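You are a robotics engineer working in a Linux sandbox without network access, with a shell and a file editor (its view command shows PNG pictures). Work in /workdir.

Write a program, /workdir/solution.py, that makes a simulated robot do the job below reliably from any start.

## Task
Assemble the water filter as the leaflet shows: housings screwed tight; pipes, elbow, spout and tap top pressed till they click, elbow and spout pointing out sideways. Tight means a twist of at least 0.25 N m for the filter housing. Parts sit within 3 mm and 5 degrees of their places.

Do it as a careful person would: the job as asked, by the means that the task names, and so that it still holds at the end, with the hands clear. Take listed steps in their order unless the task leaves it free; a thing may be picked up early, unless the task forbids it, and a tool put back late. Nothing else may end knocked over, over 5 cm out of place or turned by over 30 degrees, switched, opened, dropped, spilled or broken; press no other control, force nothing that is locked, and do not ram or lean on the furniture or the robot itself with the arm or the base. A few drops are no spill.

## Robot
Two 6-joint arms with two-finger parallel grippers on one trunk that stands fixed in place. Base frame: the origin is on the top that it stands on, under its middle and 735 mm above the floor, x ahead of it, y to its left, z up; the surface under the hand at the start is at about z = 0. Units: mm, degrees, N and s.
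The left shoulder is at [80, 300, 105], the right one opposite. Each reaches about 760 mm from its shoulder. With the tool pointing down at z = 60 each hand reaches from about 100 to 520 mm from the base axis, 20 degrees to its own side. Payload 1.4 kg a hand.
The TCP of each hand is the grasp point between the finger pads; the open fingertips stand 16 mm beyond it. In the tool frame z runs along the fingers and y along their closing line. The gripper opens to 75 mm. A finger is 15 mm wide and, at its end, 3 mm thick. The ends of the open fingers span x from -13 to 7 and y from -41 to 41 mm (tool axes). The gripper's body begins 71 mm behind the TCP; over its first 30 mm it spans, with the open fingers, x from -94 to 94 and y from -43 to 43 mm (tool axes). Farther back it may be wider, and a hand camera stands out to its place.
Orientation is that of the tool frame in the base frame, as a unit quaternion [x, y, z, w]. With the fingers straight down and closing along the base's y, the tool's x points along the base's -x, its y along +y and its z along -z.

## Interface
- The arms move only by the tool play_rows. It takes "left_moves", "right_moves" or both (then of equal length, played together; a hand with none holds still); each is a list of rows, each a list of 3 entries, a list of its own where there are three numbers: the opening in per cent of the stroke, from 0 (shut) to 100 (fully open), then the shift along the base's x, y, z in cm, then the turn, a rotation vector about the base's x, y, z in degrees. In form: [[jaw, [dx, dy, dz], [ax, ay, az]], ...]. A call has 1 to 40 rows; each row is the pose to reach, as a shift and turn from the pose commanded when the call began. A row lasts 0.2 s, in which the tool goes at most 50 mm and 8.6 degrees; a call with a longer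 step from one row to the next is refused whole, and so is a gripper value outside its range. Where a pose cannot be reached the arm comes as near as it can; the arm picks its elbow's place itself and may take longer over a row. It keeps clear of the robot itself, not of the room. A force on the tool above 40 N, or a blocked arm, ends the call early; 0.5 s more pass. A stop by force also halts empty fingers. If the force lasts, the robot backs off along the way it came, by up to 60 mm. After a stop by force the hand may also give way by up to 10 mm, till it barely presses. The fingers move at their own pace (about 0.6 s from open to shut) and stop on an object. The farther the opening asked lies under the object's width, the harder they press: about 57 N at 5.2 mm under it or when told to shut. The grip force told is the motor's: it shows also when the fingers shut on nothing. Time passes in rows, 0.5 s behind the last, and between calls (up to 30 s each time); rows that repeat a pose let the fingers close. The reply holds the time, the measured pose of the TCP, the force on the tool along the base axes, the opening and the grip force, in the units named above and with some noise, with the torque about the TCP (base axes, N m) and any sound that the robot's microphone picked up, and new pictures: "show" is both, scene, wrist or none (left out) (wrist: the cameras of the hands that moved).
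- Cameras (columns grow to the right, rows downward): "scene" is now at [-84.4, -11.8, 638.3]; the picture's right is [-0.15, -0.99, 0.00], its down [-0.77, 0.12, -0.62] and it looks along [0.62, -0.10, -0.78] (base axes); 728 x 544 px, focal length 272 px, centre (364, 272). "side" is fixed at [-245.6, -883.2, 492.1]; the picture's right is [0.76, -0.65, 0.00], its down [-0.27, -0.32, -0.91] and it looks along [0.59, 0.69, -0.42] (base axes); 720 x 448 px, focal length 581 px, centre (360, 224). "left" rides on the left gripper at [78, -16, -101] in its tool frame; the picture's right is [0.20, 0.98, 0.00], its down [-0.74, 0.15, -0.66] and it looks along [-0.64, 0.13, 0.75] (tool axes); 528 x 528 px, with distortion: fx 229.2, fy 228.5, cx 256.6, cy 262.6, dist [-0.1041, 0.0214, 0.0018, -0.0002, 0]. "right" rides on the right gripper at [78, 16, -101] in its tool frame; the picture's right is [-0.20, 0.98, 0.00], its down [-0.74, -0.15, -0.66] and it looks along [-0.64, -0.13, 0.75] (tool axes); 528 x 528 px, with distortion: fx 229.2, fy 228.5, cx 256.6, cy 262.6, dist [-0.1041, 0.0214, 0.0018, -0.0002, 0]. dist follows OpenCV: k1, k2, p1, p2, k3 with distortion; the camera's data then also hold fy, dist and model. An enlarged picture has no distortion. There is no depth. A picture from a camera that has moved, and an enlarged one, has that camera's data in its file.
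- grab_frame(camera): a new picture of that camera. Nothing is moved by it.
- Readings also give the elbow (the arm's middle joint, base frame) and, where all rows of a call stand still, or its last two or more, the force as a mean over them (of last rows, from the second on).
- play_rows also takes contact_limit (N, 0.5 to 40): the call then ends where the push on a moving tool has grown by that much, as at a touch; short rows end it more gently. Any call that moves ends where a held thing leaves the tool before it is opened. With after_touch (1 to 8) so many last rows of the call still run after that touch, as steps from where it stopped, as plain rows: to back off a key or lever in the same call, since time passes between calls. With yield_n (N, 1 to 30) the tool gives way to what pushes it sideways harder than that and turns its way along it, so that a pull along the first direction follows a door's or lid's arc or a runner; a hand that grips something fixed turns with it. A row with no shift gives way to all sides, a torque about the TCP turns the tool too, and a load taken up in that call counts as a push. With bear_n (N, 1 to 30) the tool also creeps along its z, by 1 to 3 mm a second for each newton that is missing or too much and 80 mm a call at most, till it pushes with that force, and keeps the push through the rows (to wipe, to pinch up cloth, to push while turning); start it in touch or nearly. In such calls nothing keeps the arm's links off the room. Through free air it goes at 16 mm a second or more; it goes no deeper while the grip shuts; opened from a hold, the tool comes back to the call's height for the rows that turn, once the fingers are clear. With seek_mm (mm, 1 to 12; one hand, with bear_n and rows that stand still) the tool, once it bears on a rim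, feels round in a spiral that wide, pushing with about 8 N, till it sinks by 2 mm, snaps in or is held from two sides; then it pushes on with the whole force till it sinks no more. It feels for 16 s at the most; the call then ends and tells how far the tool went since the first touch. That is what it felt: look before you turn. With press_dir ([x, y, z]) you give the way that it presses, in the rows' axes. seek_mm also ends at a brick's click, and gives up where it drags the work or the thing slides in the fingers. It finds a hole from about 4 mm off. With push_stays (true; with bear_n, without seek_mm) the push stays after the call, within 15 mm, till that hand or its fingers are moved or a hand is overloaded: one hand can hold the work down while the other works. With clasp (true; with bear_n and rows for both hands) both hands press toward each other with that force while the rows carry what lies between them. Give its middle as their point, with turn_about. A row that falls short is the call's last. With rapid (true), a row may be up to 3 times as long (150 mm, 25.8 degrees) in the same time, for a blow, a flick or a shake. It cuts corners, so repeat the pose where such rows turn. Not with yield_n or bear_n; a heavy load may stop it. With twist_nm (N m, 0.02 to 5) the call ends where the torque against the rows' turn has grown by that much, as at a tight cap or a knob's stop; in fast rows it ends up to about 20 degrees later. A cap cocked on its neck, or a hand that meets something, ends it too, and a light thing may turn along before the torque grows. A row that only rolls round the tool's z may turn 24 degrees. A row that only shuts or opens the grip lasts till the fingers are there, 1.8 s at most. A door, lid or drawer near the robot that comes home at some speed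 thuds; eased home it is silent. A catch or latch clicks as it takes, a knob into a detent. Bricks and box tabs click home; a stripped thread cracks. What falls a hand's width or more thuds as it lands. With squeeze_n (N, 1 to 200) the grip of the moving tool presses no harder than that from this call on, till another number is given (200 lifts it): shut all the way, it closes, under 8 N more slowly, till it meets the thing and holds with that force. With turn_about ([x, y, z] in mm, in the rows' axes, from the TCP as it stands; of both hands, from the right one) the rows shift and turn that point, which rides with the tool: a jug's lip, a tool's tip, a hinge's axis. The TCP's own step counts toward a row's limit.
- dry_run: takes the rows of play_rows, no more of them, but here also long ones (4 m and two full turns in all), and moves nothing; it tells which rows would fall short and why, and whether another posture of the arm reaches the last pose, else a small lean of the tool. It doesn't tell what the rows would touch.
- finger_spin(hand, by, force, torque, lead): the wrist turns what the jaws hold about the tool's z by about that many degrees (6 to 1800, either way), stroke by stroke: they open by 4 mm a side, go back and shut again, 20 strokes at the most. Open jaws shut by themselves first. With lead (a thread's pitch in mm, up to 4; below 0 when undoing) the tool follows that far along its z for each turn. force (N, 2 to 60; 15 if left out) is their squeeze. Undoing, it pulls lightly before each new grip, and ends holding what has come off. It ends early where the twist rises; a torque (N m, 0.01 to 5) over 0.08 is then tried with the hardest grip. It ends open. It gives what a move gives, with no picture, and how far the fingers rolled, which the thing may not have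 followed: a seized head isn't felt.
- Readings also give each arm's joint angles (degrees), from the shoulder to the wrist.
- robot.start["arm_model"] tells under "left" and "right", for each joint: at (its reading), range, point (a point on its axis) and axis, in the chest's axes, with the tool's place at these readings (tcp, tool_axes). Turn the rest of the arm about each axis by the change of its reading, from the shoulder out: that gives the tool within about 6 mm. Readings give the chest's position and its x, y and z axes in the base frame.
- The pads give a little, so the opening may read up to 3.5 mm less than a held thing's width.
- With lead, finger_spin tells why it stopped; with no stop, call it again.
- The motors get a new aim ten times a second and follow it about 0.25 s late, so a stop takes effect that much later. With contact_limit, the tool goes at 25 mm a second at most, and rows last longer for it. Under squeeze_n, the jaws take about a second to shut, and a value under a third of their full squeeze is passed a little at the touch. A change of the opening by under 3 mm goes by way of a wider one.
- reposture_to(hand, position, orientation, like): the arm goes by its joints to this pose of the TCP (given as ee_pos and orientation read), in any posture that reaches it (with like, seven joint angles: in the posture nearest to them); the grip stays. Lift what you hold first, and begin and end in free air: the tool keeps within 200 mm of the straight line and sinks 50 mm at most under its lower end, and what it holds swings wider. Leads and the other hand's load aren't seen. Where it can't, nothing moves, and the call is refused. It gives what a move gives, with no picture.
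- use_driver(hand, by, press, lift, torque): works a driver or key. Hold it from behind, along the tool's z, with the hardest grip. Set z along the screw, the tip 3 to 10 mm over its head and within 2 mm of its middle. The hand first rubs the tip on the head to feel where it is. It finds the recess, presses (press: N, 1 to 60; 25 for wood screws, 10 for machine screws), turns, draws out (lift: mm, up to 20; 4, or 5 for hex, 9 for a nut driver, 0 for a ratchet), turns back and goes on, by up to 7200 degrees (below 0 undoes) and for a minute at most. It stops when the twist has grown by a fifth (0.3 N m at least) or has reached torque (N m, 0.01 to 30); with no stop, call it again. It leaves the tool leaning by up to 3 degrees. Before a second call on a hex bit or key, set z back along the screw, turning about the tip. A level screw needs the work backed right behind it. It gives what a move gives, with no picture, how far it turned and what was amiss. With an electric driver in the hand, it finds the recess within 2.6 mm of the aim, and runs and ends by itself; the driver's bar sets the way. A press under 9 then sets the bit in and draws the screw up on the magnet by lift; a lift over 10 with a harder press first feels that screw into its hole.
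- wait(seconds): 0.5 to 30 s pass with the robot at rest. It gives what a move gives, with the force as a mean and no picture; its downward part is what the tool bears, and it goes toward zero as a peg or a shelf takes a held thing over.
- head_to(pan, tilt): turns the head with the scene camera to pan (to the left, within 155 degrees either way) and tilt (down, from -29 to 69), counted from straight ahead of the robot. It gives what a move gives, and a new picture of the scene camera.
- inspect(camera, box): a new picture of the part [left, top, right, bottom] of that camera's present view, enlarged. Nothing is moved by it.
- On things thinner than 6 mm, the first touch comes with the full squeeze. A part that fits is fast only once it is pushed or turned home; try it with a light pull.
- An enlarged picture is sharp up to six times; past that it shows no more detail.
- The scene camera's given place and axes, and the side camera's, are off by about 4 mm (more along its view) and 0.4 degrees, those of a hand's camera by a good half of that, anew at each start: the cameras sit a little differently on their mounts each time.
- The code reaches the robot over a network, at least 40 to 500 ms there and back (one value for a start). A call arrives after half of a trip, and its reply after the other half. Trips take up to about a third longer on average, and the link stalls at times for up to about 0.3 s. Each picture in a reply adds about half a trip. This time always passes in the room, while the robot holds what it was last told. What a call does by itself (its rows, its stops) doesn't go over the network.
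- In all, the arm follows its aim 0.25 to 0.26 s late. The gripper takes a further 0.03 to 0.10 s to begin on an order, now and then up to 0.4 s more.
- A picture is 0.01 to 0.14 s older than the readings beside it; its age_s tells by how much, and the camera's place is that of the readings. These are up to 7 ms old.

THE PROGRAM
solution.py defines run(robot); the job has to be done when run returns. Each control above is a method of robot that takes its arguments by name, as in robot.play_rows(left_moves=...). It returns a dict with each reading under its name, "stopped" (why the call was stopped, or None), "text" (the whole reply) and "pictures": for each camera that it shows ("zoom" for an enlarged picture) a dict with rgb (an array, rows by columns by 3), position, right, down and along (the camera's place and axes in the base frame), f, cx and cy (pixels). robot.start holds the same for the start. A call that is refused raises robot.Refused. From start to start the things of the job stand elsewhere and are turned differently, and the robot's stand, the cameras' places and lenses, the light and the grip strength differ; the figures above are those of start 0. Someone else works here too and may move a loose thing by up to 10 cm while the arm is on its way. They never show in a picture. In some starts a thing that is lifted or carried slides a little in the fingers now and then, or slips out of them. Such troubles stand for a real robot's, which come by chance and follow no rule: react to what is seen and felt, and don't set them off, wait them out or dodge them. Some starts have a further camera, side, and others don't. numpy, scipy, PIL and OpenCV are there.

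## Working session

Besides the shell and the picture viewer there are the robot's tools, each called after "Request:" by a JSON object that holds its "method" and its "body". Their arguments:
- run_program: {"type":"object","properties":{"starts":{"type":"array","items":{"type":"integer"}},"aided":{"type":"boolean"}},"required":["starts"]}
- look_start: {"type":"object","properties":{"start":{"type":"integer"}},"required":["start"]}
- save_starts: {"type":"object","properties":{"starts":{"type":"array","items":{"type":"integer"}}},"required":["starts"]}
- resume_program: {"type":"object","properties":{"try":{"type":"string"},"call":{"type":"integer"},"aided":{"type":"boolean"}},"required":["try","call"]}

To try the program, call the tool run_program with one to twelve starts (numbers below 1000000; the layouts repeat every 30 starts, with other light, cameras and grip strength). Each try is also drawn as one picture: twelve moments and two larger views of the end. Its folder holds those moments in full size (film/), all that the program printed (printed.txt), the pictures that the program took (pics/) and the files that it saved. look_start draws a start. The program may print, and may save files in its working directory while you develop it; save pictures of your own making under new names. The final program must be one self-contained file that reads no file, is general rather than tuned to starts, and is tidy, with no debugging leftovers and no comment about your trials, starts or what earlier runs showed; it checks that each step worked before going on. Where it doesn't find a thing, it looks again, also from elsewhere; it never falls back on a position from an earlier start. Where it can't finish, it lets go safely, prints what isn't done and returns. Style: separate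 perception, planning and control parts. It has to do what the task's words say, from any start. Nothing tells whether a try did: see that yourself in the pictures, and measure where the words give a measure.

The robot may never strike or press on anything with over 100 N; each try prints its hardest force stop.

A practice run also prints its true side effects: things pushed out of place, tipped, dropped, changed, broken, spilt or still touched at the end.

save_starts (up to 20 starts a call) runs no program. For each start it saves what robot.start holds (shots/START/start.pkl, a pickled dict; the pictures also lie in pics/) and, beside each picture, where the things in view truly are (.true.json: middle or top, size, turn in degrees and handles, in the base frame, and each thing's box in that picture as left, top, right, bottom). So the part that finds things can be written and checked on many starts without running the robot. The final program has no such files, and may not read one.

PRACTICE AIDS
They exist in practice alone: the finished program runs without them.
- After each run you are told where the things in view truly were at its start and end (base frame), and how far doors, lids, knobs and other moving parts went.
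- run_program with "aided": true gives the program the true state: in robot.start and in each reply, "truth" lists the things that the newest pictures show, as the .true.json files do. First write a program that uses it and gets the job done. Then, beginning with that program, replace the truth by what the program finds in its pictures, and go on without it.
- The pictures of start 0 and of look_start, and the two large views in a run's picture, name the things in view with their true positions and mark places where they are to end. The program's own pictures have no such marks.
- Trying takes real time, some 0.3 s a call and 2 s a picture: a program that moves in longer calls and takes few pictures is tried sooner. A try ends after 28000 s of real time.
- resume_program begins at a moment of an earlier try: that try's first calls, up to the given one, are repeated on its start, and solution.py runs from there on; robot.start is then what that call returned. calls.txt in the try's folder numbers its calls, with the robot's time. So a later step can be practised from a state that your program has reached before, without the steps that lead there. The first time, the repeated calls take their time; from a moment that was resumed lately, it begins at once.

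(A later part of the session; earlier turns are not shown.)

```bash
cd /workdir && wc -l src/*.py && cat src/s10_geometry.py src/s20_shapes.py
```

```text
    55 src/devlog.py
   184 src/s10_geometry.py
   220 src/s20_shapes.py
   234 src/s25_catalogue.py
   299 src/s30_vision.py
   402 src/s40_finding.py
   136 src/s50_calibration.py
   474 src/s60_grasps.py
   109 src/s65_paths.py
   201 src/s70_arm.py
   248 src/s80_eyes.py
   384 src/s85_hands.py
   212 src/s90_job.py
  3158 total
import contextlib
import copy
import functools
import itertools
import math
import re
import time  #DEV

import cv2
import numpy as np
from scipy.spatial import ConvexHull
from scipy.spatial.transform import Rotation

# ======================================================================================
# GEOMETRY: poses are 4 x 4 matrices in millimetres; most helpers take stacks of them.
# ======================================================================================

DEG = math.pi / 180.0
EX, EY, EZ = np.eye(3)


def unit(v):
    v = np.asarray(v, float)
    return v / np.maximum(np.linalg.norm(v, axis=-1, keepdims=True), 1e-12)


def norm(v):
    return np.linalg.norm(v, axis=-1)


def pose(rotation=None, position=None):
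    rotation = np.eye(3) if rotation is None else np.asarray(rotation, float)
    position = np.zeros(3) if position is None else np.asarray(position, float)
    out = np.zeros(np.broadcast_shapes(rotation.shape[:-2], position.shape[:-1]) + (4, 4))
    out[..., :3, :3], out[..., :3, 3], out[..., 3, 3] = rotation, position, 1.0
    return out


def shift(x=0.0, y=0.0, z=0.0):
    return pose(position=np.stack(np.broadcast_arrays(x, y, z), -1))


def turn(axis, angle):
    """Rotation about the coordinate axis 0, 1 or 2."""
    angle = np.asarray(angle, float)
    out = np.zeros(angle.shape + (4, 4))
    i, j = (axis + 1) % 3, (axis + 2) % 3
    out[..., axis, axis] = out[..., 3, 3] = 1.0
    out[..., i, i] = out[..., j, j] = np.cos(angle)
    out[..., j, i], out[..., i, j] = np.sin(angle), -np.sin(angle)
    return out


def inverse(T):
    Rt = np.swapaxes(T[..., :3, :3], -1, -2)
    return pose(Rt, -(Rt @ T[..., :3, 3:])[..., 0])


def apply(T, points):
    """Points (n, 3) moved by one pose or by a stack of poses."""
    points = np.asarray(points, float)
    if points.ndim == 1:
        return T[..., :3, :3] @ points + T[..., :3, 3]
    return points @ np.swapaxes(T[..., :3, :3], -1, -2) + T[..., None, :3, 3]


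def exp_rotation(vector):
    return cv2.Rodrigues(np.asarray(vector, float))[0]


def log_rotation(R):
    return Rotation.from_matrix(R).as_rotvec()


def nudged(T, step):
    """The pose shifted by step[:3] and turned about its own origin by step[3:], in outer axes."""
    return pose(exp_rotation(step[3:]) @ T[:3, :3], T[:3, 3] + step[:3])


def difference(A, B):
    """The step with nudged(B, step) == A."""
    return np.r_[A[:3, 3] - B[:3, 3], log_rotation(A[:3, :3] @ B[:3, :3].T)]


def between(A, B, share):
    return nudged(A, difference(B, A) * share)


def lifted(T, vector):
    return pose(T[..., :3, :3], T[..., :3, 3] + vector)


def angle_between(a, b):
    return np.arccos(np.clip(np.sum(unit(a) * unit(b), -1), -1.0, 1.0))


def wrap(angle):
    return (angle + math.pi) % (2 * math.pi) - math.pi


def frame_along(z, x_hint=EX):
    """A rotation whose third column is z and whose first lies toward x_hint."""
    z = unit(z)
    x = x_hint - z * (z @ x_hint)
    if norm(x) < 1e-6:
        x = np.cross(z, EY if abs(z[1]) < 0.9 else EX)
    x = unit(x)
    return np.stack([x, np.cross(z, x), z], 1)


# ======================================================================================
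# KINEMATICS: joints are (yaw, shoulder, elbow, pitch, swing, roll) in radians.
# ======================================================================================

HANDS = ("left", "right")
ARM_FOOT = {"left": np.array([60.0, 300.0, 0.0]), "right": np.array([60.0, -300.0, 0.0])}
LINKS = [(20.0, 0.0, 105.0), (0.0, 0.0, 264.0), (-60.0, 0.0, 245.0), (0.0, 0.0, 74.0), (0.0, 0.0, 0.0)]
WRIST_TO_TCP = np.array([44.0, 0.0, 166.3])
LINK_MASSES = [(1, (0, 0, 132), 1.3), (2, (-50, 0, 130), 1.0), (3, (0, 0, 50), 0.45), (4, (0, 0, 10), 0.4), (5, (0, 0, 80), 0.7)]
JOINT_AXES = (2, 1, 1, 1, 0, 2)
JOINT_LOW = np.array([-145.0, -88.0, 2.0, -88.0, -88.0, -118.0]) * DEG
JOINT_HIGH = np.array([145.0, 118.0, 175.0, 88.0, 88.0, 118.0]) * DEG


def other(hand):
    return "left" if hand == "right" else "right"


def link_frames(hand, q):
    """The frames behind each of the six joints, and the tool frame."""
    q = np.asarray(q, float)
    frames = [pose(position=ARM_FOOT[hand]) @ turn(2, q[..., 0])]
    for k in range(1, 6):
        frames.append(frames[-1] @ (pose(position=LINKS[k - 1]) @ turn(JOINT_AXES[k], q[..., k])))
    return frames + [frames[-1] @ pose(position=WRIST_TO_TCP)]


def forward(hand, q):
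    return link_frames(hand, q)[-1]


def solve_joints(hand, T, offsets=0.0):
    """Joints for tool poses, and how far they stay from their limits (below 0: out of reach).
    offsets: by how much the joints truly stand beyond their readings."""
    R = T[..., :3, :3]
    wrist = T[..., :3, 3] - R @ WRIST_TO_TCP - ARM_FOOT[hand]
    yaw = np.arctan2(wrist[..., 1], wrist[..., 0])
    M = turn(2, -yaw)[..., :3, :3] @ R
    pitch = np.arctan2(M[..., 0, 2], M[..., 2, 2])
    swing = np.arcsin(np.clip(-M[..., 1, 2], -1.0, 1.0))
    roll = np.arctan2(M[..., 1, 0], M[..., 1, 1])
    radius = np.hypot(wrist[..., 0], wrist[..., 1])
    out = radius - LINKS[0][0] - LINKS[3][2] * np.sin(pitch)
    up = wrist[..., 2] - LINKS[0][2] - LINKS[3][2] * np.cos(pitch)
    upper, fore = LINKS[1][2], math.hypot(LINKS[2][0], LINKS[2][2])
    cosine = (out ** 2 + up ** 2 - upper ** 2 - fore ** 2) / (2 * upper * fore)
    bend = np.arccos(np.clip(cosine, -1.0, 1.0))
    shoulder = np.arctan2(out, up) - np.arctan2(fore * np.sin(bend), upper + fore * np.cos(bend))
    elbow = bend + math.atan2(-LINKS[2][0], LINKS[2][2])
    q = np.stack([yaw, shoulder, elbow, wrap(pitch - shoulder - elbow), swing, roll], -1) - offsets
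    bend = np.where(cosine < 1.0, np.minimum(bend, bend + q[..., 2] - elbow), 0.0)
    margin = np.minimum(q - JOINT_LOW, JOINT_HIGH - q).min(-1)
    margin = np.minimum(margin, np.minimum(bend - 14 * DEG, (radius - 60.0) / 200.0))
    return q, np.minimum(margin, (76 * DEG - np.abs(swing)))


def joint_effects(hand, q, point):
    """How a point that rides with the tool moves (mm) and turns for each joint's motion: 6 x 6."""
    frames = link_frames(hand, q)
    axes = np.array([frame[:3, axis] for frame, axis in zip(frames, JOINT_AXES)])
    return np.c_[np.cross(axes, point - np.array([frame[:3, 3] for frame in frames[:6]])), axes].T


def gravity_torques(hand, q):
    """The torque (N m) that the arm's own weight puts on each joint."""
    frames, torques = link_frames(hand, q), np.zeros(6)
    for link, centre, mass in LINK_MASSES:
        lift = joint_effects(hand, q, apply(frames[link], centre))[2]
        torques[:link + 1] -= 9.81e-3 * mass * lift[:link + 1]
    return torques


def pose_from_reading(reading, hand):
    return pose(Rotation.from_quat(reading[hand + "_orientation"]).as_matrix(), reading[hand + "_ee_pos"])
from s10_geometry import *  #DEV

# ======================================================================================
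# SHAPES: every part is a set of round solids, which is all that the edge fitter needs.
# ======================================================================================

ANY, NEUTRAL, RED, GREEN, BLUE, ORANGE, WHITE, BLACK, CHROME = range(9)


def circle(axes, count):
    """Unit vectors round the third of the axes."""
    t = (np.arange(count) + 0.5) * 2 * math.pi / count
    return np.c_[np.cos(t), np.sin(t)] @ axes[:, :2].T


def rod(a, b, radius, tint, end_radius=None, bore=0.0, rims=(1, 1), bores=(1, 1), clear=False):
    """A cylinder or cone from a to b; a number stands for a point on the z axis."""
    a, b = (np.array([0.0, 0.0, p]) if np.isscalar(p) else np.array(p, float) for p in (a, b))
    return dict(a=a, b=b, ra=radius, rb=radius if end_radius is None else end_radius, bore=bore,
                tint=tint, rims=rims, bores=bores if bore else (0, 0), clear=clear)


class Rods:
    """Round solids as arrays, for sight lines and distances."""

    def __init__(self, a, b, radius, bore):
        self.a, self.b = np.reshape(a, (-1, 3)), np.reshape(b, (-1, 3))
        self.radius, self.bore = np.asarray(radius, float), np.asarray(bore, float)
        self.length, self.axis = norm(self.b - self.a), unit(self.b - self.a)

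    @staticmethod
    def of(solids):
        return Rods(*([solid[key] for solid in solids] for key in ("a", "b", "ra", "bore")))

    def moved(self, T):
        return Rods(apply(T, self.a), apply(T, self.b), self.radius, self.bore)

    def grown(self, margin):
        return Rods(self.a - margin * self.axis, self.b + margin * self.axis, self.radius + margin, self.bore)

    def subset(self, keep):
        return Rods(self.a[keep], self.b[keep], self.radius[keep], self.bore[keep])

    def hide(self, points, eye):
        """Which points lie behind a solid, seen from the eye."""
        if not len(self.a) or not len(points):
            return np.zeros(len(points), bool)
        ray, start = points - eye, eye - self.a
        along, height = ray @ self.axis.T, np.sum(start * self.axis, 1)
        along = np.where(np.abs(along) < 1e-6, 1e-6, along)
        t0, t1 = -height / along, (self.length - height) / along
        a = np.maximum(np.sum(ray * ray, 1)[:, None] - along ** 2, 1e-9)
        middle = -(ray @ start.T - along * height) / a
        miss = np.sum(start * start, 1) - height ** 2 - a * middle ** 2
        half = np.sqrt(np.maximum(self.radius ** 2 - miss, 0.0) / a)
        enter = np.maximum(np.maximum(np.minimum(t0, t1), middle - half), 0.0)
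        leave = np.minimum(np.minimum(np.maximum(t0, t1), middle + half), 1.0)
        hole = np.sqrt(np.maximum(self.bore ** 2 - miss, 0.0) / a)
        return ((leave > enter) & ((enter < middle - hole) | (leave > middle + hole))).any(1)

    def distance(self, points):
        """Signed distance of points (n, 3) from the nearest solid."""
        height = points @ self.axis.T - np.sum(self.a * self.axis, 1)
        square = np.sum(points ** 2, 1)[:, None] - 2 * points @ self.a.T + np.sum(self.a ** 2, 1)
        radial = np.sqrt(np.maximum(square - height ** 2, 0.0))
        hollow = np.where(self.bore > 8.0, self.bore, np.where(self.bore > 0.0, self.bore + 2.5, -1e3))
        out = np.maximum(radial - self.radius, hollow - radial)
        over = np.abs(height - self.length / 2) - self.length / 2
        return (np.sqrt(np.maximum(out, 0.0) ** 2 + np.maximum(over, 0.0) ** 2)
                + np.minimum(np.maximum(out, over), 0.0)).min(1)

    def hulls(self):
        """For each solid, points that span it."""
        rims = [radius * circle(frame_along(axis), 16) for radius, axis in zip(self.radius, self.axis)]
        return [np.r_[a + rim, b + rim] for a, b, rim in zip(self.a, self.b, rims)]

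    def bounds(self):
        spread = self.radius[:, None] * np.sqrt(np.maximum(1.0 - self.axis ** 2, 0.0))
        return (np.minimum(self.a, self.b) - spread).min(0), (np.maximum(self.a, self.b) + spread).max(0)


class Block:
    """A convex solid, by its corners and as the half spaces normal . x <= offset."""

    def __init__(self, corners, planes=None):
        self.corners = np.asarray(corners, float)
        if planes is None:
            faces = np.unique(ConvexHull(self.corners).equations.round(5), axis=0)
            planes = faces[:, :3], -faces[:, 3]
        self.normals, self.offsets = planes

    @staticmethod
    def box(low, high):
        return Block(list(itertools.product(*zip(low, high))))

    def moved(self, T):
        normals = self.normals @ T[:3, :3].T
        return Block(apply(T, self.corners), (normals, self.offsets + normals @ T[:3, 3]))

    def hide(self, points, eye):
        speed, room = (points - eye) @ self.normals.T, self.offsets - self.normals @ eye
        t = room / np.where(np.abs(speed) < 1e-9, 1e-9, speed)
        return np.where(speed < -1e-9, t, 0.0).max(1).clip(0.0) < np.where(speed < -1e-9, 1.0, t).min(1).clip(None, 1.0)

    def distance(self, points):
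        return (self.normals @ points.T - self.offsets[:, None]).max(0)

    def hulls(self):
        return [self.corners]

    def bounds(self):
        return self.corners.min(0), self.corners.max(0)


class Obstacles:
    """A set of Rods and Blocks."""

    def __init__(self, solids):
        self.solids = list(solids)
        self.low, self.high = np.reshape([solid.bounds() for solid in self.solids], (-1, 2, 3)).transpose(1, 0, 2)

    def gaps(self, points, radii=0.0, far=25.0):
        """The gap between each sphere (..., 3) and the nearest solid, up to far."""
        flat = points.reshape(-1, 3)
        gaps = np.full(len(flat), float(far))
        if not len(flat):
            return gaps.reshape(points.shape[:-1])
        radii = np.broadcast_to(radii, points.shape[:-1]).ravel()
        low, high = ((flat.T + sign * (radii + far)).astype(np.float32) for sign in (-1, 1))
        for k in np.nonzero((self.low < high.max(1)).all(1) & (self.high > low.min(1)).all(1))[0]:
            a, b = self.low[k].astype(np.float32), self.high[k].astype(np.float32)
            near = np.nonzero((low[2] < b[2]) & (low[1] < b[1]) & (high[1] > a[1])
                              & (low[0] < b[0]) & (high[0] > a[0]))[0]
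            if len(near):
                gaps[near] = np.minimum(gaps[near], self.solids[k].distance(flat[near]) - radii[near])
        return gaps.reshape(points.shape[:-1])


def thinned(points, spacing):
    """A subset that leaves none of the points farther away than spacing."""
    chosen, gaps = [], norm(points - points.mean(0)) + 1e3
    while gaps.max() > spacing:
        chosen.append(gaps.argmax())
        gaps = np.minimum(gaps, norm(points - points[chosen[-1]]))
    return points[chosen]


class Shape:
    """The solids of a part, and its straight edges as (a, b, outward, tint)."""

    def __init__(self, solids, lines=(), blocks=()):
        self.solids, self.lines, self.blocks = solids, lines, blocks
        get = lambda key: np.array([s[key] for s in solids])
        self.rods = Rods(get("a"), get("b"), (get("ra") + get("rb")) / 2, get("bore"))
        solid = ~get("clear")
        self.opaque = Rods(self.rods.a, self.rods.b, np.minimum(get("ra"), get("rb")), get("bore")).subset(solid)
        self._samples = {}
        self.tints = set(get("tint").tolist())
        self.skin = np.concatenate([a + t * (b - a) + radial * (ra + t * (rb - ra))
                                    for a, b, ra, rb in zip(get("a"), get("b"), get("ra"), get("rb"))
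                                    for radial in [circle(frame_along(b - a), max(8, int(1.5 * ra)))]
                                    for t in np.linspace(0.0, 1.0, 2 + round(norm(b - a) / 6))])
        self.middle = (self.skin.max(0) + self.skin.min(0)) / 2
        self.reach = norm(self.skin - self.middle).max()

    def samples(self, step):
        """Points on the creases, and stations along the round sides."""
        if step not in self._samples:
            creases, sides = [], []
            for s in self.solids:
                length, F = norm(s["b"] - s["a"]), frame_along(s["b"] - s["a"])
                for end, centre, outer, cap in ((0, s["a"], s["ra"], -F[:, 2]), (1, s["b"], s["rb"], F[:, 2])):
                    for radius, way, used in ((outer, 1.0, s["rims"][end]), (s["bore"], -1.0, s["bores"][end])):
                        if used:
                            n = max(8, int(2 * math.pi * radius / step))
                            radial = circle(F, n)
                            creases.append(np.c_[centre + radius * radial, np.cross(F[:, 2], radial), way * radial,
                                                 np.tile(cap, (n, 1)), np.full(n, s["tint"])])
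                n = max(1, round(length / step))
                if length > 1.8:
                    t = ((np.arange(n) + 0.5) / n)[:, None]
                    sides.append(np.c_[s["a"] + t * (s["b"] - s["a"]), np.tile(F[:, 2], (n, 1)),
                                       s["ra"] + t * (s["rb"] - s["ra"]), np.full(n, (s["rb"] - s["ra"]) / length),
                                       np.full(n, s["tint"])])
            for a, b, outward, cap, tint in self.lines:
                a, b = np.array(a, float), np.array(b, float)
                n = max(2, int(norm(b - a) / step / 2))
                creases.append(np.c_[a + ((np.arange(n) + 0.5) / n)[:, None] * (b - a),
                                     np.tile(np.r_[unit(b - a), outward, cap, tint], (n, 1))])
            c, s = np.concatenate(creases), np.concatenate(sides)
            self._samples[step] = (
                dict(point=c[:, :3], tangent=c[:, 3:6], side=c[:, 6:9], cap=c[:, 9:12], tint=c[:, 12].astype(int)),
                dict(centre=s[:, :3], axis=s[:, 3:6], radius=s[:, 6:7], slope=s[:, 7:8], tint=s[:, 8].astype(int)))
        return self._samples[step]

    def outline(self, eye, step):
        """The edges seen from the eye (part frame): points, tangents, outward directions, tints, and
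        whether they bound the solid."""
        crease, side = self.samples(step)
        sight = unit(eye - crease["point"])
        side_seen, cap_seen = np.sum(sight * crease["side"], 1) > 0, np.sum(sight * crease["cap"], 1) > 0
        keep = side_seen | cap_seen
        to_eye = eye - side["centre"]
        to_eye = to_eye - side["axis"] * np.sum(to_eye * side["axis"], 1, keepdims=True)
        cosine = np.minimum(side["radius"] / np.maximum(norm(to_eye)[:, None], 1e-6), 1.0)
        front, across = unit(to_eye) * cosine, np.cross(side["axis"], unit(to_eye)) * np.sqrt(1 - cosine ** 2)
        seen = np.tile(cosine[:, 0] < 0.9, 2)
        radial = np.r_[front + across, front - across][seen]
        twice = lambda v: np.concatenate([v, v])[seen]
        points = np.r_[crease["point"][keep], twice(side["centre"]) + twice(side["radius"]) * radial]
        tangents = np.r_[crease["tangent"][keep], unit(twice(side["axis"]) + twice(side["slope"]) * radial)]
        outward = np.r_[unit(crease["side"] + crease["cap"])[keep], radial]
        lift = np.r_[crease["side"][keep] * 0.4, radial * 0.4]
        tints = np.r_[crease["tint"][keep], twice(side["tint"])]
        bounds = np.r_[(side_seen != cap_seen)[keep], np.ones(len(radial), bool)]
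        probe = points + lift + 0.6 * unit(eye - points)
        hidden = self.opaque.hide(probe, eye)
        for block in self.blocks:
            hidden |= block.hide(probe, eye)
        return tuple(v[~hidden] for v in (points, tangents, outward, tints, bounds))
```

```bash
cd /workdir && cat src/s25_catalogue.py
```

```text
from s20_shapes import *  #DEV

# ======================================================================================
# CATALOGUE: the parts, the base, the work board and the robot's own body.
# A part's frame has its origin at the bottom and z up, as it stands once it is fitted.
# ======================================================================================


def tipped(*degrees, axis=0):
    return [turn(axis, angle * DEG) for angle in degrees]


class Kind:
    """A sort of part.
    grips: (a, b, half width, closing direction or None for any) lines along which it may be pinched.
    rests: the ways it lies on a flat top. leans: further ways to look for it.
    entry: how far it slides into its place. hover: the height above its place from which it is lowered.
    drop: how far above its place it may be let go. finish: what makes it fast. pinned: it enters by a pin.
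    sure: the share of its outline that a clear sighting shows."""

    def __init__(self, name, solids, colour, grips, rests, entry, drop, leans=(), twin=None, is_round=True,
                 hover=None, finish=None, body=None, sure=0.55, pinned=False):
        self.name, self.shape, self.colour, self.grips = name, Shape(solids), colour, grips
        self.rests, self.leans, self.is_round, self.finish, self.sure = rests, list(leans), is_round, finish, sure
        self.entry, self.drop, self.hover, self.pinned = entry, drop, hover or entry + 13.0, pinned
        self.leeway = 0.0 if finish else drop - 3.0
        self.twins = np.array([np.eye(4)] + ([] if twin is None else [twin]))
        self.body = Rods.of(body) if body else self.shape.rods
        self.hull = thinned(self.shape.skin, np.clip(self.shape.reach / 5, 4.0, 10.0))
        self.corners = self.shape.skin[ConvexHull(self.shape.skin).vertices]

    def equals(self, steps):
        """Moves that leave the part looking the same."""
        spins = turn(2, np.arange(steps if self.is_round else 1) * 2 * math.pi / steps)
        return (self.twins[:, None] @ spins).reshape(-1, 4, 4)

    def apart(self, A, B):
        """The distance and the angle between two poses of the part."""
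        best = []
        for twin in self.twins:
            C = A @ twin
            angle = angle_between(C[:3, 2], B[:3, 2]) if self.is_round else norm(difference(C, B)[3:])
            best.append((angle, norm(apply(C, self.shape.middle) - apply(B, self.shape.middle))))
        return min(best)[::-1]

    def levelled(self, T):
        """The pose turned about the part's middle to the nearest way of lying on a flat top."""
        up, ups = T[2, :3], (np.array(self.rests)[:, None] @ self.twins)[..., 2, :3].reshape(-1, 3)
        if self.is_round:
            ups = np.c_[np.outer(norm(ups[:, :2]), unit(up[:2] + 1e-9)), ups[:, 2]]
        nearest = ups[(ups @ up).argmax()]
        rotation = exp_rotation(unit(np.cross(nearest, up)) * angle_between(nearest, up))
        return T @ pose(rotation, self.shape.middle - rotation @ self.shape.middle)


def end_for_end(length):
    return shift(z=length) @ turn(0, math.pi)


def cartridge_kind(name, tint):
    return Kind(name, [rod(0, 100, 18.05, tint, bore=6.1)], tint, [(30, 100, 18.0, None)], tipped(0, 90),
                entry=24.1, drop=3.0, twin=end_for_end(100.0))


def spout_solids():
    arc = [(30 - 30 * math.cos(t), 0, 143 + 30 * math.sin(t)) for t in np.linspace(0, math.pi, 9)]
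    bends = [(0, 0, 52)] + arc + [(60, 0, 128)]
    return ([rod(0, 14, 4.8, CHROME, rims=(1, 0)), rod(14, 46, 12.0, CHROME), rod(46, 52, 12.0, CHROME, 5.5, rims=(0, 0))]
            + [rod(a, b, 5.0, CHROME, rims=(0, b is bends[-1])) for a, b in zip(bends, bends[1:])])


def pipe_solids():
    solids = [rod((-14.5, 0, 26.4), (14.5, 0, 26.4), 6.0, BLUE, rims=(0, 0))]
    for x in (-20, 20):
        solids += [rod((x, 0, 0), (x, 0, 13.2), 3.85, BLUE, rims=(1, 0)), rod((x, 0, 13.2), (x, 0, 34.5), 6.5, NEUTRAL)]
    return solids


RING = Kind("seal ring", [rod(0, 4.6, 29.5, RED, bore=24.7)], RED, [(0, 4.6, 29.5, None)], tipped(0),
            entry=16.9, drop=9.0, leans=tipped(15, 30, 45, 60, 80), twin=end_for_end(4.6), sure=0.65)
SEDIMENT = cartridge_kind("white sediment cartridge", WHITE)
CARBON = cartridge_kind("black carbon cartridge", BLACK)
RESIN = cartridge_kind("orange resin cartridge", ORANGE)
GUIDE = Kind("top guide", [rod(0, 9.5, 5.4, NEUTRAL, rims=(1, 0)), rod(9.5, 19.8, 16.0, NEUTRAL),
                           rod(19.8, 23, 16.0, NEUTRAL, 13.0, rims=(0, 1))], NEUTRAL,
             [(9.5, 19.8, 16.0, None)], tipped(0, 41.5, 90, 180), entry=9.5, drop=5.2, pinned=True)
HOUSING = Kind("housing", [rod(0, 16, 27.6, BLUE, bore=25.4), rod(16, 96.7, 27.2, ANY, rims=(0, 0), clear=True),
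                           rod(96.7, 116, 27.4, BLUE), rod(116, 119, 27.4, BLUE, 24.5, rims=(0, 1))], BLUE,
               [(40, 116, 27.4, None)], tipped(0, 90, 180), entry=13.2, drop=10.2, hover=122.0, finish="screw",
               body=[rod(0, 119, 27.6, BLUE)], sure=0.45)
PIPE = Kind("link pipe", pipe_solids(), BLUE,
            [((-13, 0, 26.4), (13, 0, 26.4), 6.0, None), (13.2, 34.5, 26.5, EX)]
            + [((x - 3.5, 0, 17.25), (x + 3.5, 0, 17.25), 17.25, EZ) for x in (-20, 20)], tipped(0, 90, 180),
            entry=10.2, drop=5.0, leans=tipped(60, 120), twin=turn(2, math.pi), is_round=False, finish="click", sure=0.5,
            pinned=True)
ELBOW = Kind("elbow", [rod(0, 13.2, 3.85, GREEN, rims=(1, 0)), rod(13.2, 36.5, 7.2, GREEN),
                       rod((5, 0, 28.2), (26.2, 0, 28.2), 5.2, GREEN, rims=(0, 1))], GREEN,
             [(13.2, 36.5, 7.2, None), ((9.5, 0, 23), (9.5, 0, 33.4), 16.7, EX), (1.0, 11.0, 3.85, EX),
              ((11, 0, 28.2), (25.5, 0, 28.2), 5.2, EZ), ((-3.5, 0, 18.25), (3.5, 0, 18.25), 18.25, EZ)],
             [turn(0, side * 90 * DEG) @ turn(2, side * -4.4 * DEG) for side in (1, -1)] + tipped(180),
             entry=10.2, drop=5.0, leans=tipped(0, 55, -55) + tipped(-90, axis=1), is_round=False, finish="click",
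             pinned=True)
TRIM = Kind("trim ring", [rod(0, 11.5, 20.0, CHROME, bore=10.65)], CHROME, [(0, 11.5, 20.0, None)], tipped(0),
            entry=12.8, drop=6.0, leans=tipped(25, 50, 90), twin=end_for_end(11.5), sure=0.52)
SPOUT = Kind("spout", spout_solids(), CHROME, [(14, 46, 12.0, None), (54, 140, 5.0, None)], tipped(93, -93),
             entry=14.0, drop=5.0, is_round=False, finish="click", sure=0.42, pinned=True)
SPOUT_STEM = Shape(spout_solids()[:4])
TAP = Kind("tap top", [rod(0, 20, 16.0, BLUE, bore=4.0, bores=(1, 0)), rod(20, 22, 16.0, BLUE, 14.0, rims=(0, 1))],
           BLUE, [(0, 20, 16.0, None)], tipped(0, 90, 180), entry=13.9, drop=6.0, leans=tipped(25), finish="click")

# The base's frame: origin in the middle of its top, x toward the spout.
NECKS = [(x, 27.0) for x in (-110.0, -25.0, 60.0)]
SOCKETS = [(x, -44.0) for x in (-140.0, -87.5, -47.5, -2.5, 37.5)]
BASE_HEIGHT = 36.7
BASE_BLOCK = Block.box((-165, -70, -BASE_HEIGHT), (165, 70, 0))


def upright(xy, height, radius, bore=0.0, foot=0.0, tint=NEUTRAL, rims=(1, 1)):
    return rod((*xy, foot), (*xy, height), radius, tint, bore=bore, rims=rims, bores=(0, 1))


def base_shape():
    solids = [upright(xy, 16.9, 23.75, 19.4) for xy in NECKS] + [upright(xy, 24.1, 5.42, rims=(0, 1)) for xy in NECKS]
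    solids += [upright(xy, 9.6, 8.43, 4.3) for xy in SOCKETS] + [upright((135, 30), 12.8, 9.9, 5.33)]
    solids += [upright((135, -40), 3.5, 11.0), upright((135, -40), 16.4, 3.6, foot=3.5, tint=ANY, rims=(0, 1))]
    lines = [((-158, s * 69.85, -2.9), (158, s * 69.85, -2.9), s * EY, EZ, NEUTRAL) for s in (1, -1)]
    lines += [((s * 164.7, -63, -2.9), (s * 164.7, 63, -2.9), s * EX, EZ, NEUTRAL) for s in (1, -1)]
    return Shape(solids, lines, [Block.box((-162, -67, -BASE_HEIGHT), (162, 67, -3.5))])


BASE = base_shape()

# The leaflet's steps in their order: the kind of part and its place on the base.
STEPS = ([(RING, shift(*xy)) for xy in NECKS]
         + [(kind, shift(*xy)) for kind, xy in zip((SEDIMENT, CARBON, RESIN), NECKS)]
         + [(GUIDE, shift(*xy, 90.5)) for xy in NECKS]
         + [(HOUSING, shift(*xy, 3.7)) for xy in NECKS]
         + [(PIPE, shift(x, -44.0, -0.6)) for x in (-67.5, 17.5)]
         + [(ELBOW, shift(-140.0, -44.0, -0.6) @ turn(2, math.pi)), (TRIM, shift(135.0, 30.0)),
            (SPOUT, shift(135.0, 30.0, -1.2)), (TAP, shift(135.0, -40.0, 2.5))])

# Where a part can be stood upright, loose and turned any way, to be taken anew.
SPARE_SOCKETS = {ELBOW: [shift(-140.0, -44.0, -0.6), shift(135.0, 30.0, -0.4)], SPOUT: [shift(135.0, 30.0, -1.2)]}
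THREAD_PITCH, THREAD_TURNS = 3.0, 3.0

# The board's frame: origin on its top, x away from the robot. Holders, leaflet and walls are fixed to it.
BOARD_TOP = 12.0
BOARD_BLOCK = Block.box((-133.5, -449, -60), (371, 449, 0))
LEAFLET_BLOCK = Block([(x, y, z) for y in (-19, -443) for x, z in ((177, 0), (330, 264), (371, 264), (371, 0))])
HOLDERS = [[upright((-78.8, y), 12.3, 11.15, 6.1) for y in (225.1, 310.2, 395.2)],
           [upright((6.2, y), 10.6, 9.9, 4.7) for y in (-214.9, -254.9, -299.9, -339.9)] + [upright((8.2, -406.8), 10.6, 9.9, 4.7)],
           [upright((96.4, -240.0), 31.5, 17.0, 12.6)]]
RAILS = [rod((x, y - 31, 4.4), (x, y + 31, 4.4), 3.6, NEUTRAL) for x in (-95.5, -63.0) for y in (-225, -310, -395)]
BOARD = Shape(sum(HOLDERS, []), [((-133.3, -440, -1), (-133.3, 440, -1), -EX, EZ, ANY),
                                 ((371.4, 20, -1), (371.4, 440, -1), EX, EZ, ANY),
                                 ((-120, 449.1, -1), (360, 449.1, -1), EY, EZ, ANY),
                                 ((-120, -449.1, -1), (150, -449.1, -1), -EY, EZ, ANY),
                                 ((177.1, -20, 2), (177.1, -441, 2), -EZ, -EX, NEUTRAL)])
BOARD_RIM = Rods.of([rod((*a, -5), (*b, -5), 6.0, ANY) for a, b in zip(
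    ((-133, -449), (-133, 449), (371, 620), (371, -449)), ((-133, 449), (371, 449), (371, -449), (-133, -449)))])
TABLE_HALF_WIDTH = 620.0
BOARD_SOLIDS = ([BOARD_BLOCK, LEAFLET_BLOCK, Rods.of(RAILS)] + [Rods.of(group) for group in HOLDERS]
                + [Block.box((372, -2000, -500), (900, 2000, 1500)),
                   Block.box((-1500, TABLE_HALF_WIDTH + 5, -500), (900, 2000, 1500))])

# What stands still in the robot's frame: the table, the head's pole and the feet of the arms.
TABLE_BLOCK = Block.box((-2000, -2000, -500), (2000, 2000, 0))
ROBOT_SOLIDS = [Rods.of([rod((0, 0, 0), (0, 0, 40), 58, ANY), rod((0, 0, 0), (-90, 0, 700), 34, ANY)])]
for foot in ARM_FOOT.values():
    ROBOT_SOLIDS += [Block.box(foot + (-38, -105, -5), foot + (42, 105, 8)),
                     Rods.of([rod(foot, foot + (0, 0, 70), 46, ANY)])]
SELF_MARGIN = 11.0
KEEP_OUT = [solid.grown(SELF_MARGIN) if isinstance(solid, Rods) else solid for solid in ROBOT_SOLIDS]

# The hand in the tool frame. A finger by its sections: z, the x of its back edge, its thickness.
FINGER_FRONT, FINGER_TIP, FULL_OPENING = 6.5, 16.0, 75.0
FINGER_SECTIONS = np.array([(16, -8, 3), (8, -13, 4.5), (0, -20, 6), (-10, -29, 8), (-23, -40, 12), (-42, -61, 18),
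                            (-53, -96, 23), (-68, -96, 23)], float)


def finger_back(z):
    return np.interp(-z, -FINGER_SECTIONS[:, 0], FINGER_SECTIONS[:, 1])


def hand_spheres():
    """Rows of x, y, z, radius, the finger that the sphere moves with, and the gap to leave round it."""
    rows = []
    for z in (14.4, 10.5, 5.5, -1.5, -10.5, -22.0, -37.0, -56.0):
        r = np.interp(-z, -FINGER_SECTIONS[:, 0], FINGER_SECTIONS[:, 2]) / 2
        back, front = finger_back(z) + r, FINGER_FRONT - r
        rows += [(x, side * r, z, r, side, np.interp(-z, (-10, 20, 56), (0.7, 2.0, 4.0))) for side in (1, -1)
                 for x in np.linspace(back, front, 2 + int((front - back) / max(5.0, 2.2 * r)))]
    rows += [(x, y, -75, 15, 0, 4) for x in (-80, -56, -32, -9) for y in (-29, 0, 29)]
    rows += [(-44, 0, z, 30, 0, 5) for z in (-105, -135, -165)] + [(-80, 0, -97, 17, 0, 5)]
    rows += [(x, 0, -116 + 0.1 * x, 11, 0, 4) for x in (-5, 15, 35, 55)] + [(78, 0, -104, 22, 0, 4)]
    return np.array(rows, float)


HAND = hand_spheres()
FINGERTIPS = HAND[:, 2] > 0.0
HAND_SAMPLE = (np.arange(len(HAND)) % 3 == 0) | (HAND[:, 2] < -90.0)
CAMERA_SIDE = {"left": -16.0, "right": 16.0}
# Spheres that cover the arm: the link that they ride on, x, y, z, radius.
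ARM = np.array([(1, 0, 0, z, 46) for z in (130, 195, 264)] + [(2, -55, 0, z, 42) for z in (15, 70, 130, 190)]
               + [(2, -60, y, 245, 36) for y in (-18, 18)] + [(3, 0, 0, 40, 36), (3, 0, 0, 74, 36), (3, -55, 0, 74, 34)], float)


def hand_points(hand, opening):
    """The centres of the hand's spheres in the tool frame, for one opening or for several."""
    points = HAND[:, :3] + np.asarray(opening, float)[..., None, None] / 2 * HAND[:, 4:5] * EY
    points[..., 1] += CAMERA_SIDE[hand] * np.clip((HAND[:, 0] + 5) / 83, 0, 1) * (HAND[:, 2] < -100)
    return points


def arm_points(frames):
    return np.stack([apply(frames[int(row[0])], row[1:4]) for row in ARM], -2)


def arm_solid(hand, q):
    """A whole arm as rods."""
    f = link_frames(hand, q)
    ends = [((0, 0, 0, 50), (0, 20, 0, 105), 46), ((1, 0, 0, -25), (1, 0, 0, 290), 46), ((2, -55, 0, -20), (2, -60, 0, 270), 42),
            ((3, 0, 0, 0), (3, -15, 0, 100), 46), ((6, -44, 0, -166), (6, -44, 0, -55), 62), ((6, -12, 0, -60), (6, -4, 0, 16), 52),
            ((6, -10, 0, -112), (6, 96, 0, -104), 34)]
    return Rods.of([rod(apply(f[a[0]], a[1:]), apply(f[b[0]], b[1:]), radius, ANY) for a, b, radius in ends])


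@functools.lru_cache(maxsize=64)
def finger_screens(opening):
    """The two fingers as solids that hide things from the hand's camera, a little larger than they are."""
    front = [(x, y, z + 2.0 * (z > 15)) for z, back, thick in FINGER_SECTIONS[:6]
             for x in (back - 2.0, FINGER_FRONT + 1.5) for y in (-0.8, thick + 2.0)]
    rear = [(x, y, z) for x in (-98, FINGER_FRONT + 1.5) for y in (-1, 25) for z in (-48, -70)]
    return [Block((np.array(corners) + (0, opening / 2, 0)) * (1, side, 1)) for side in (1, -1) for corners in (front, rear)]
```

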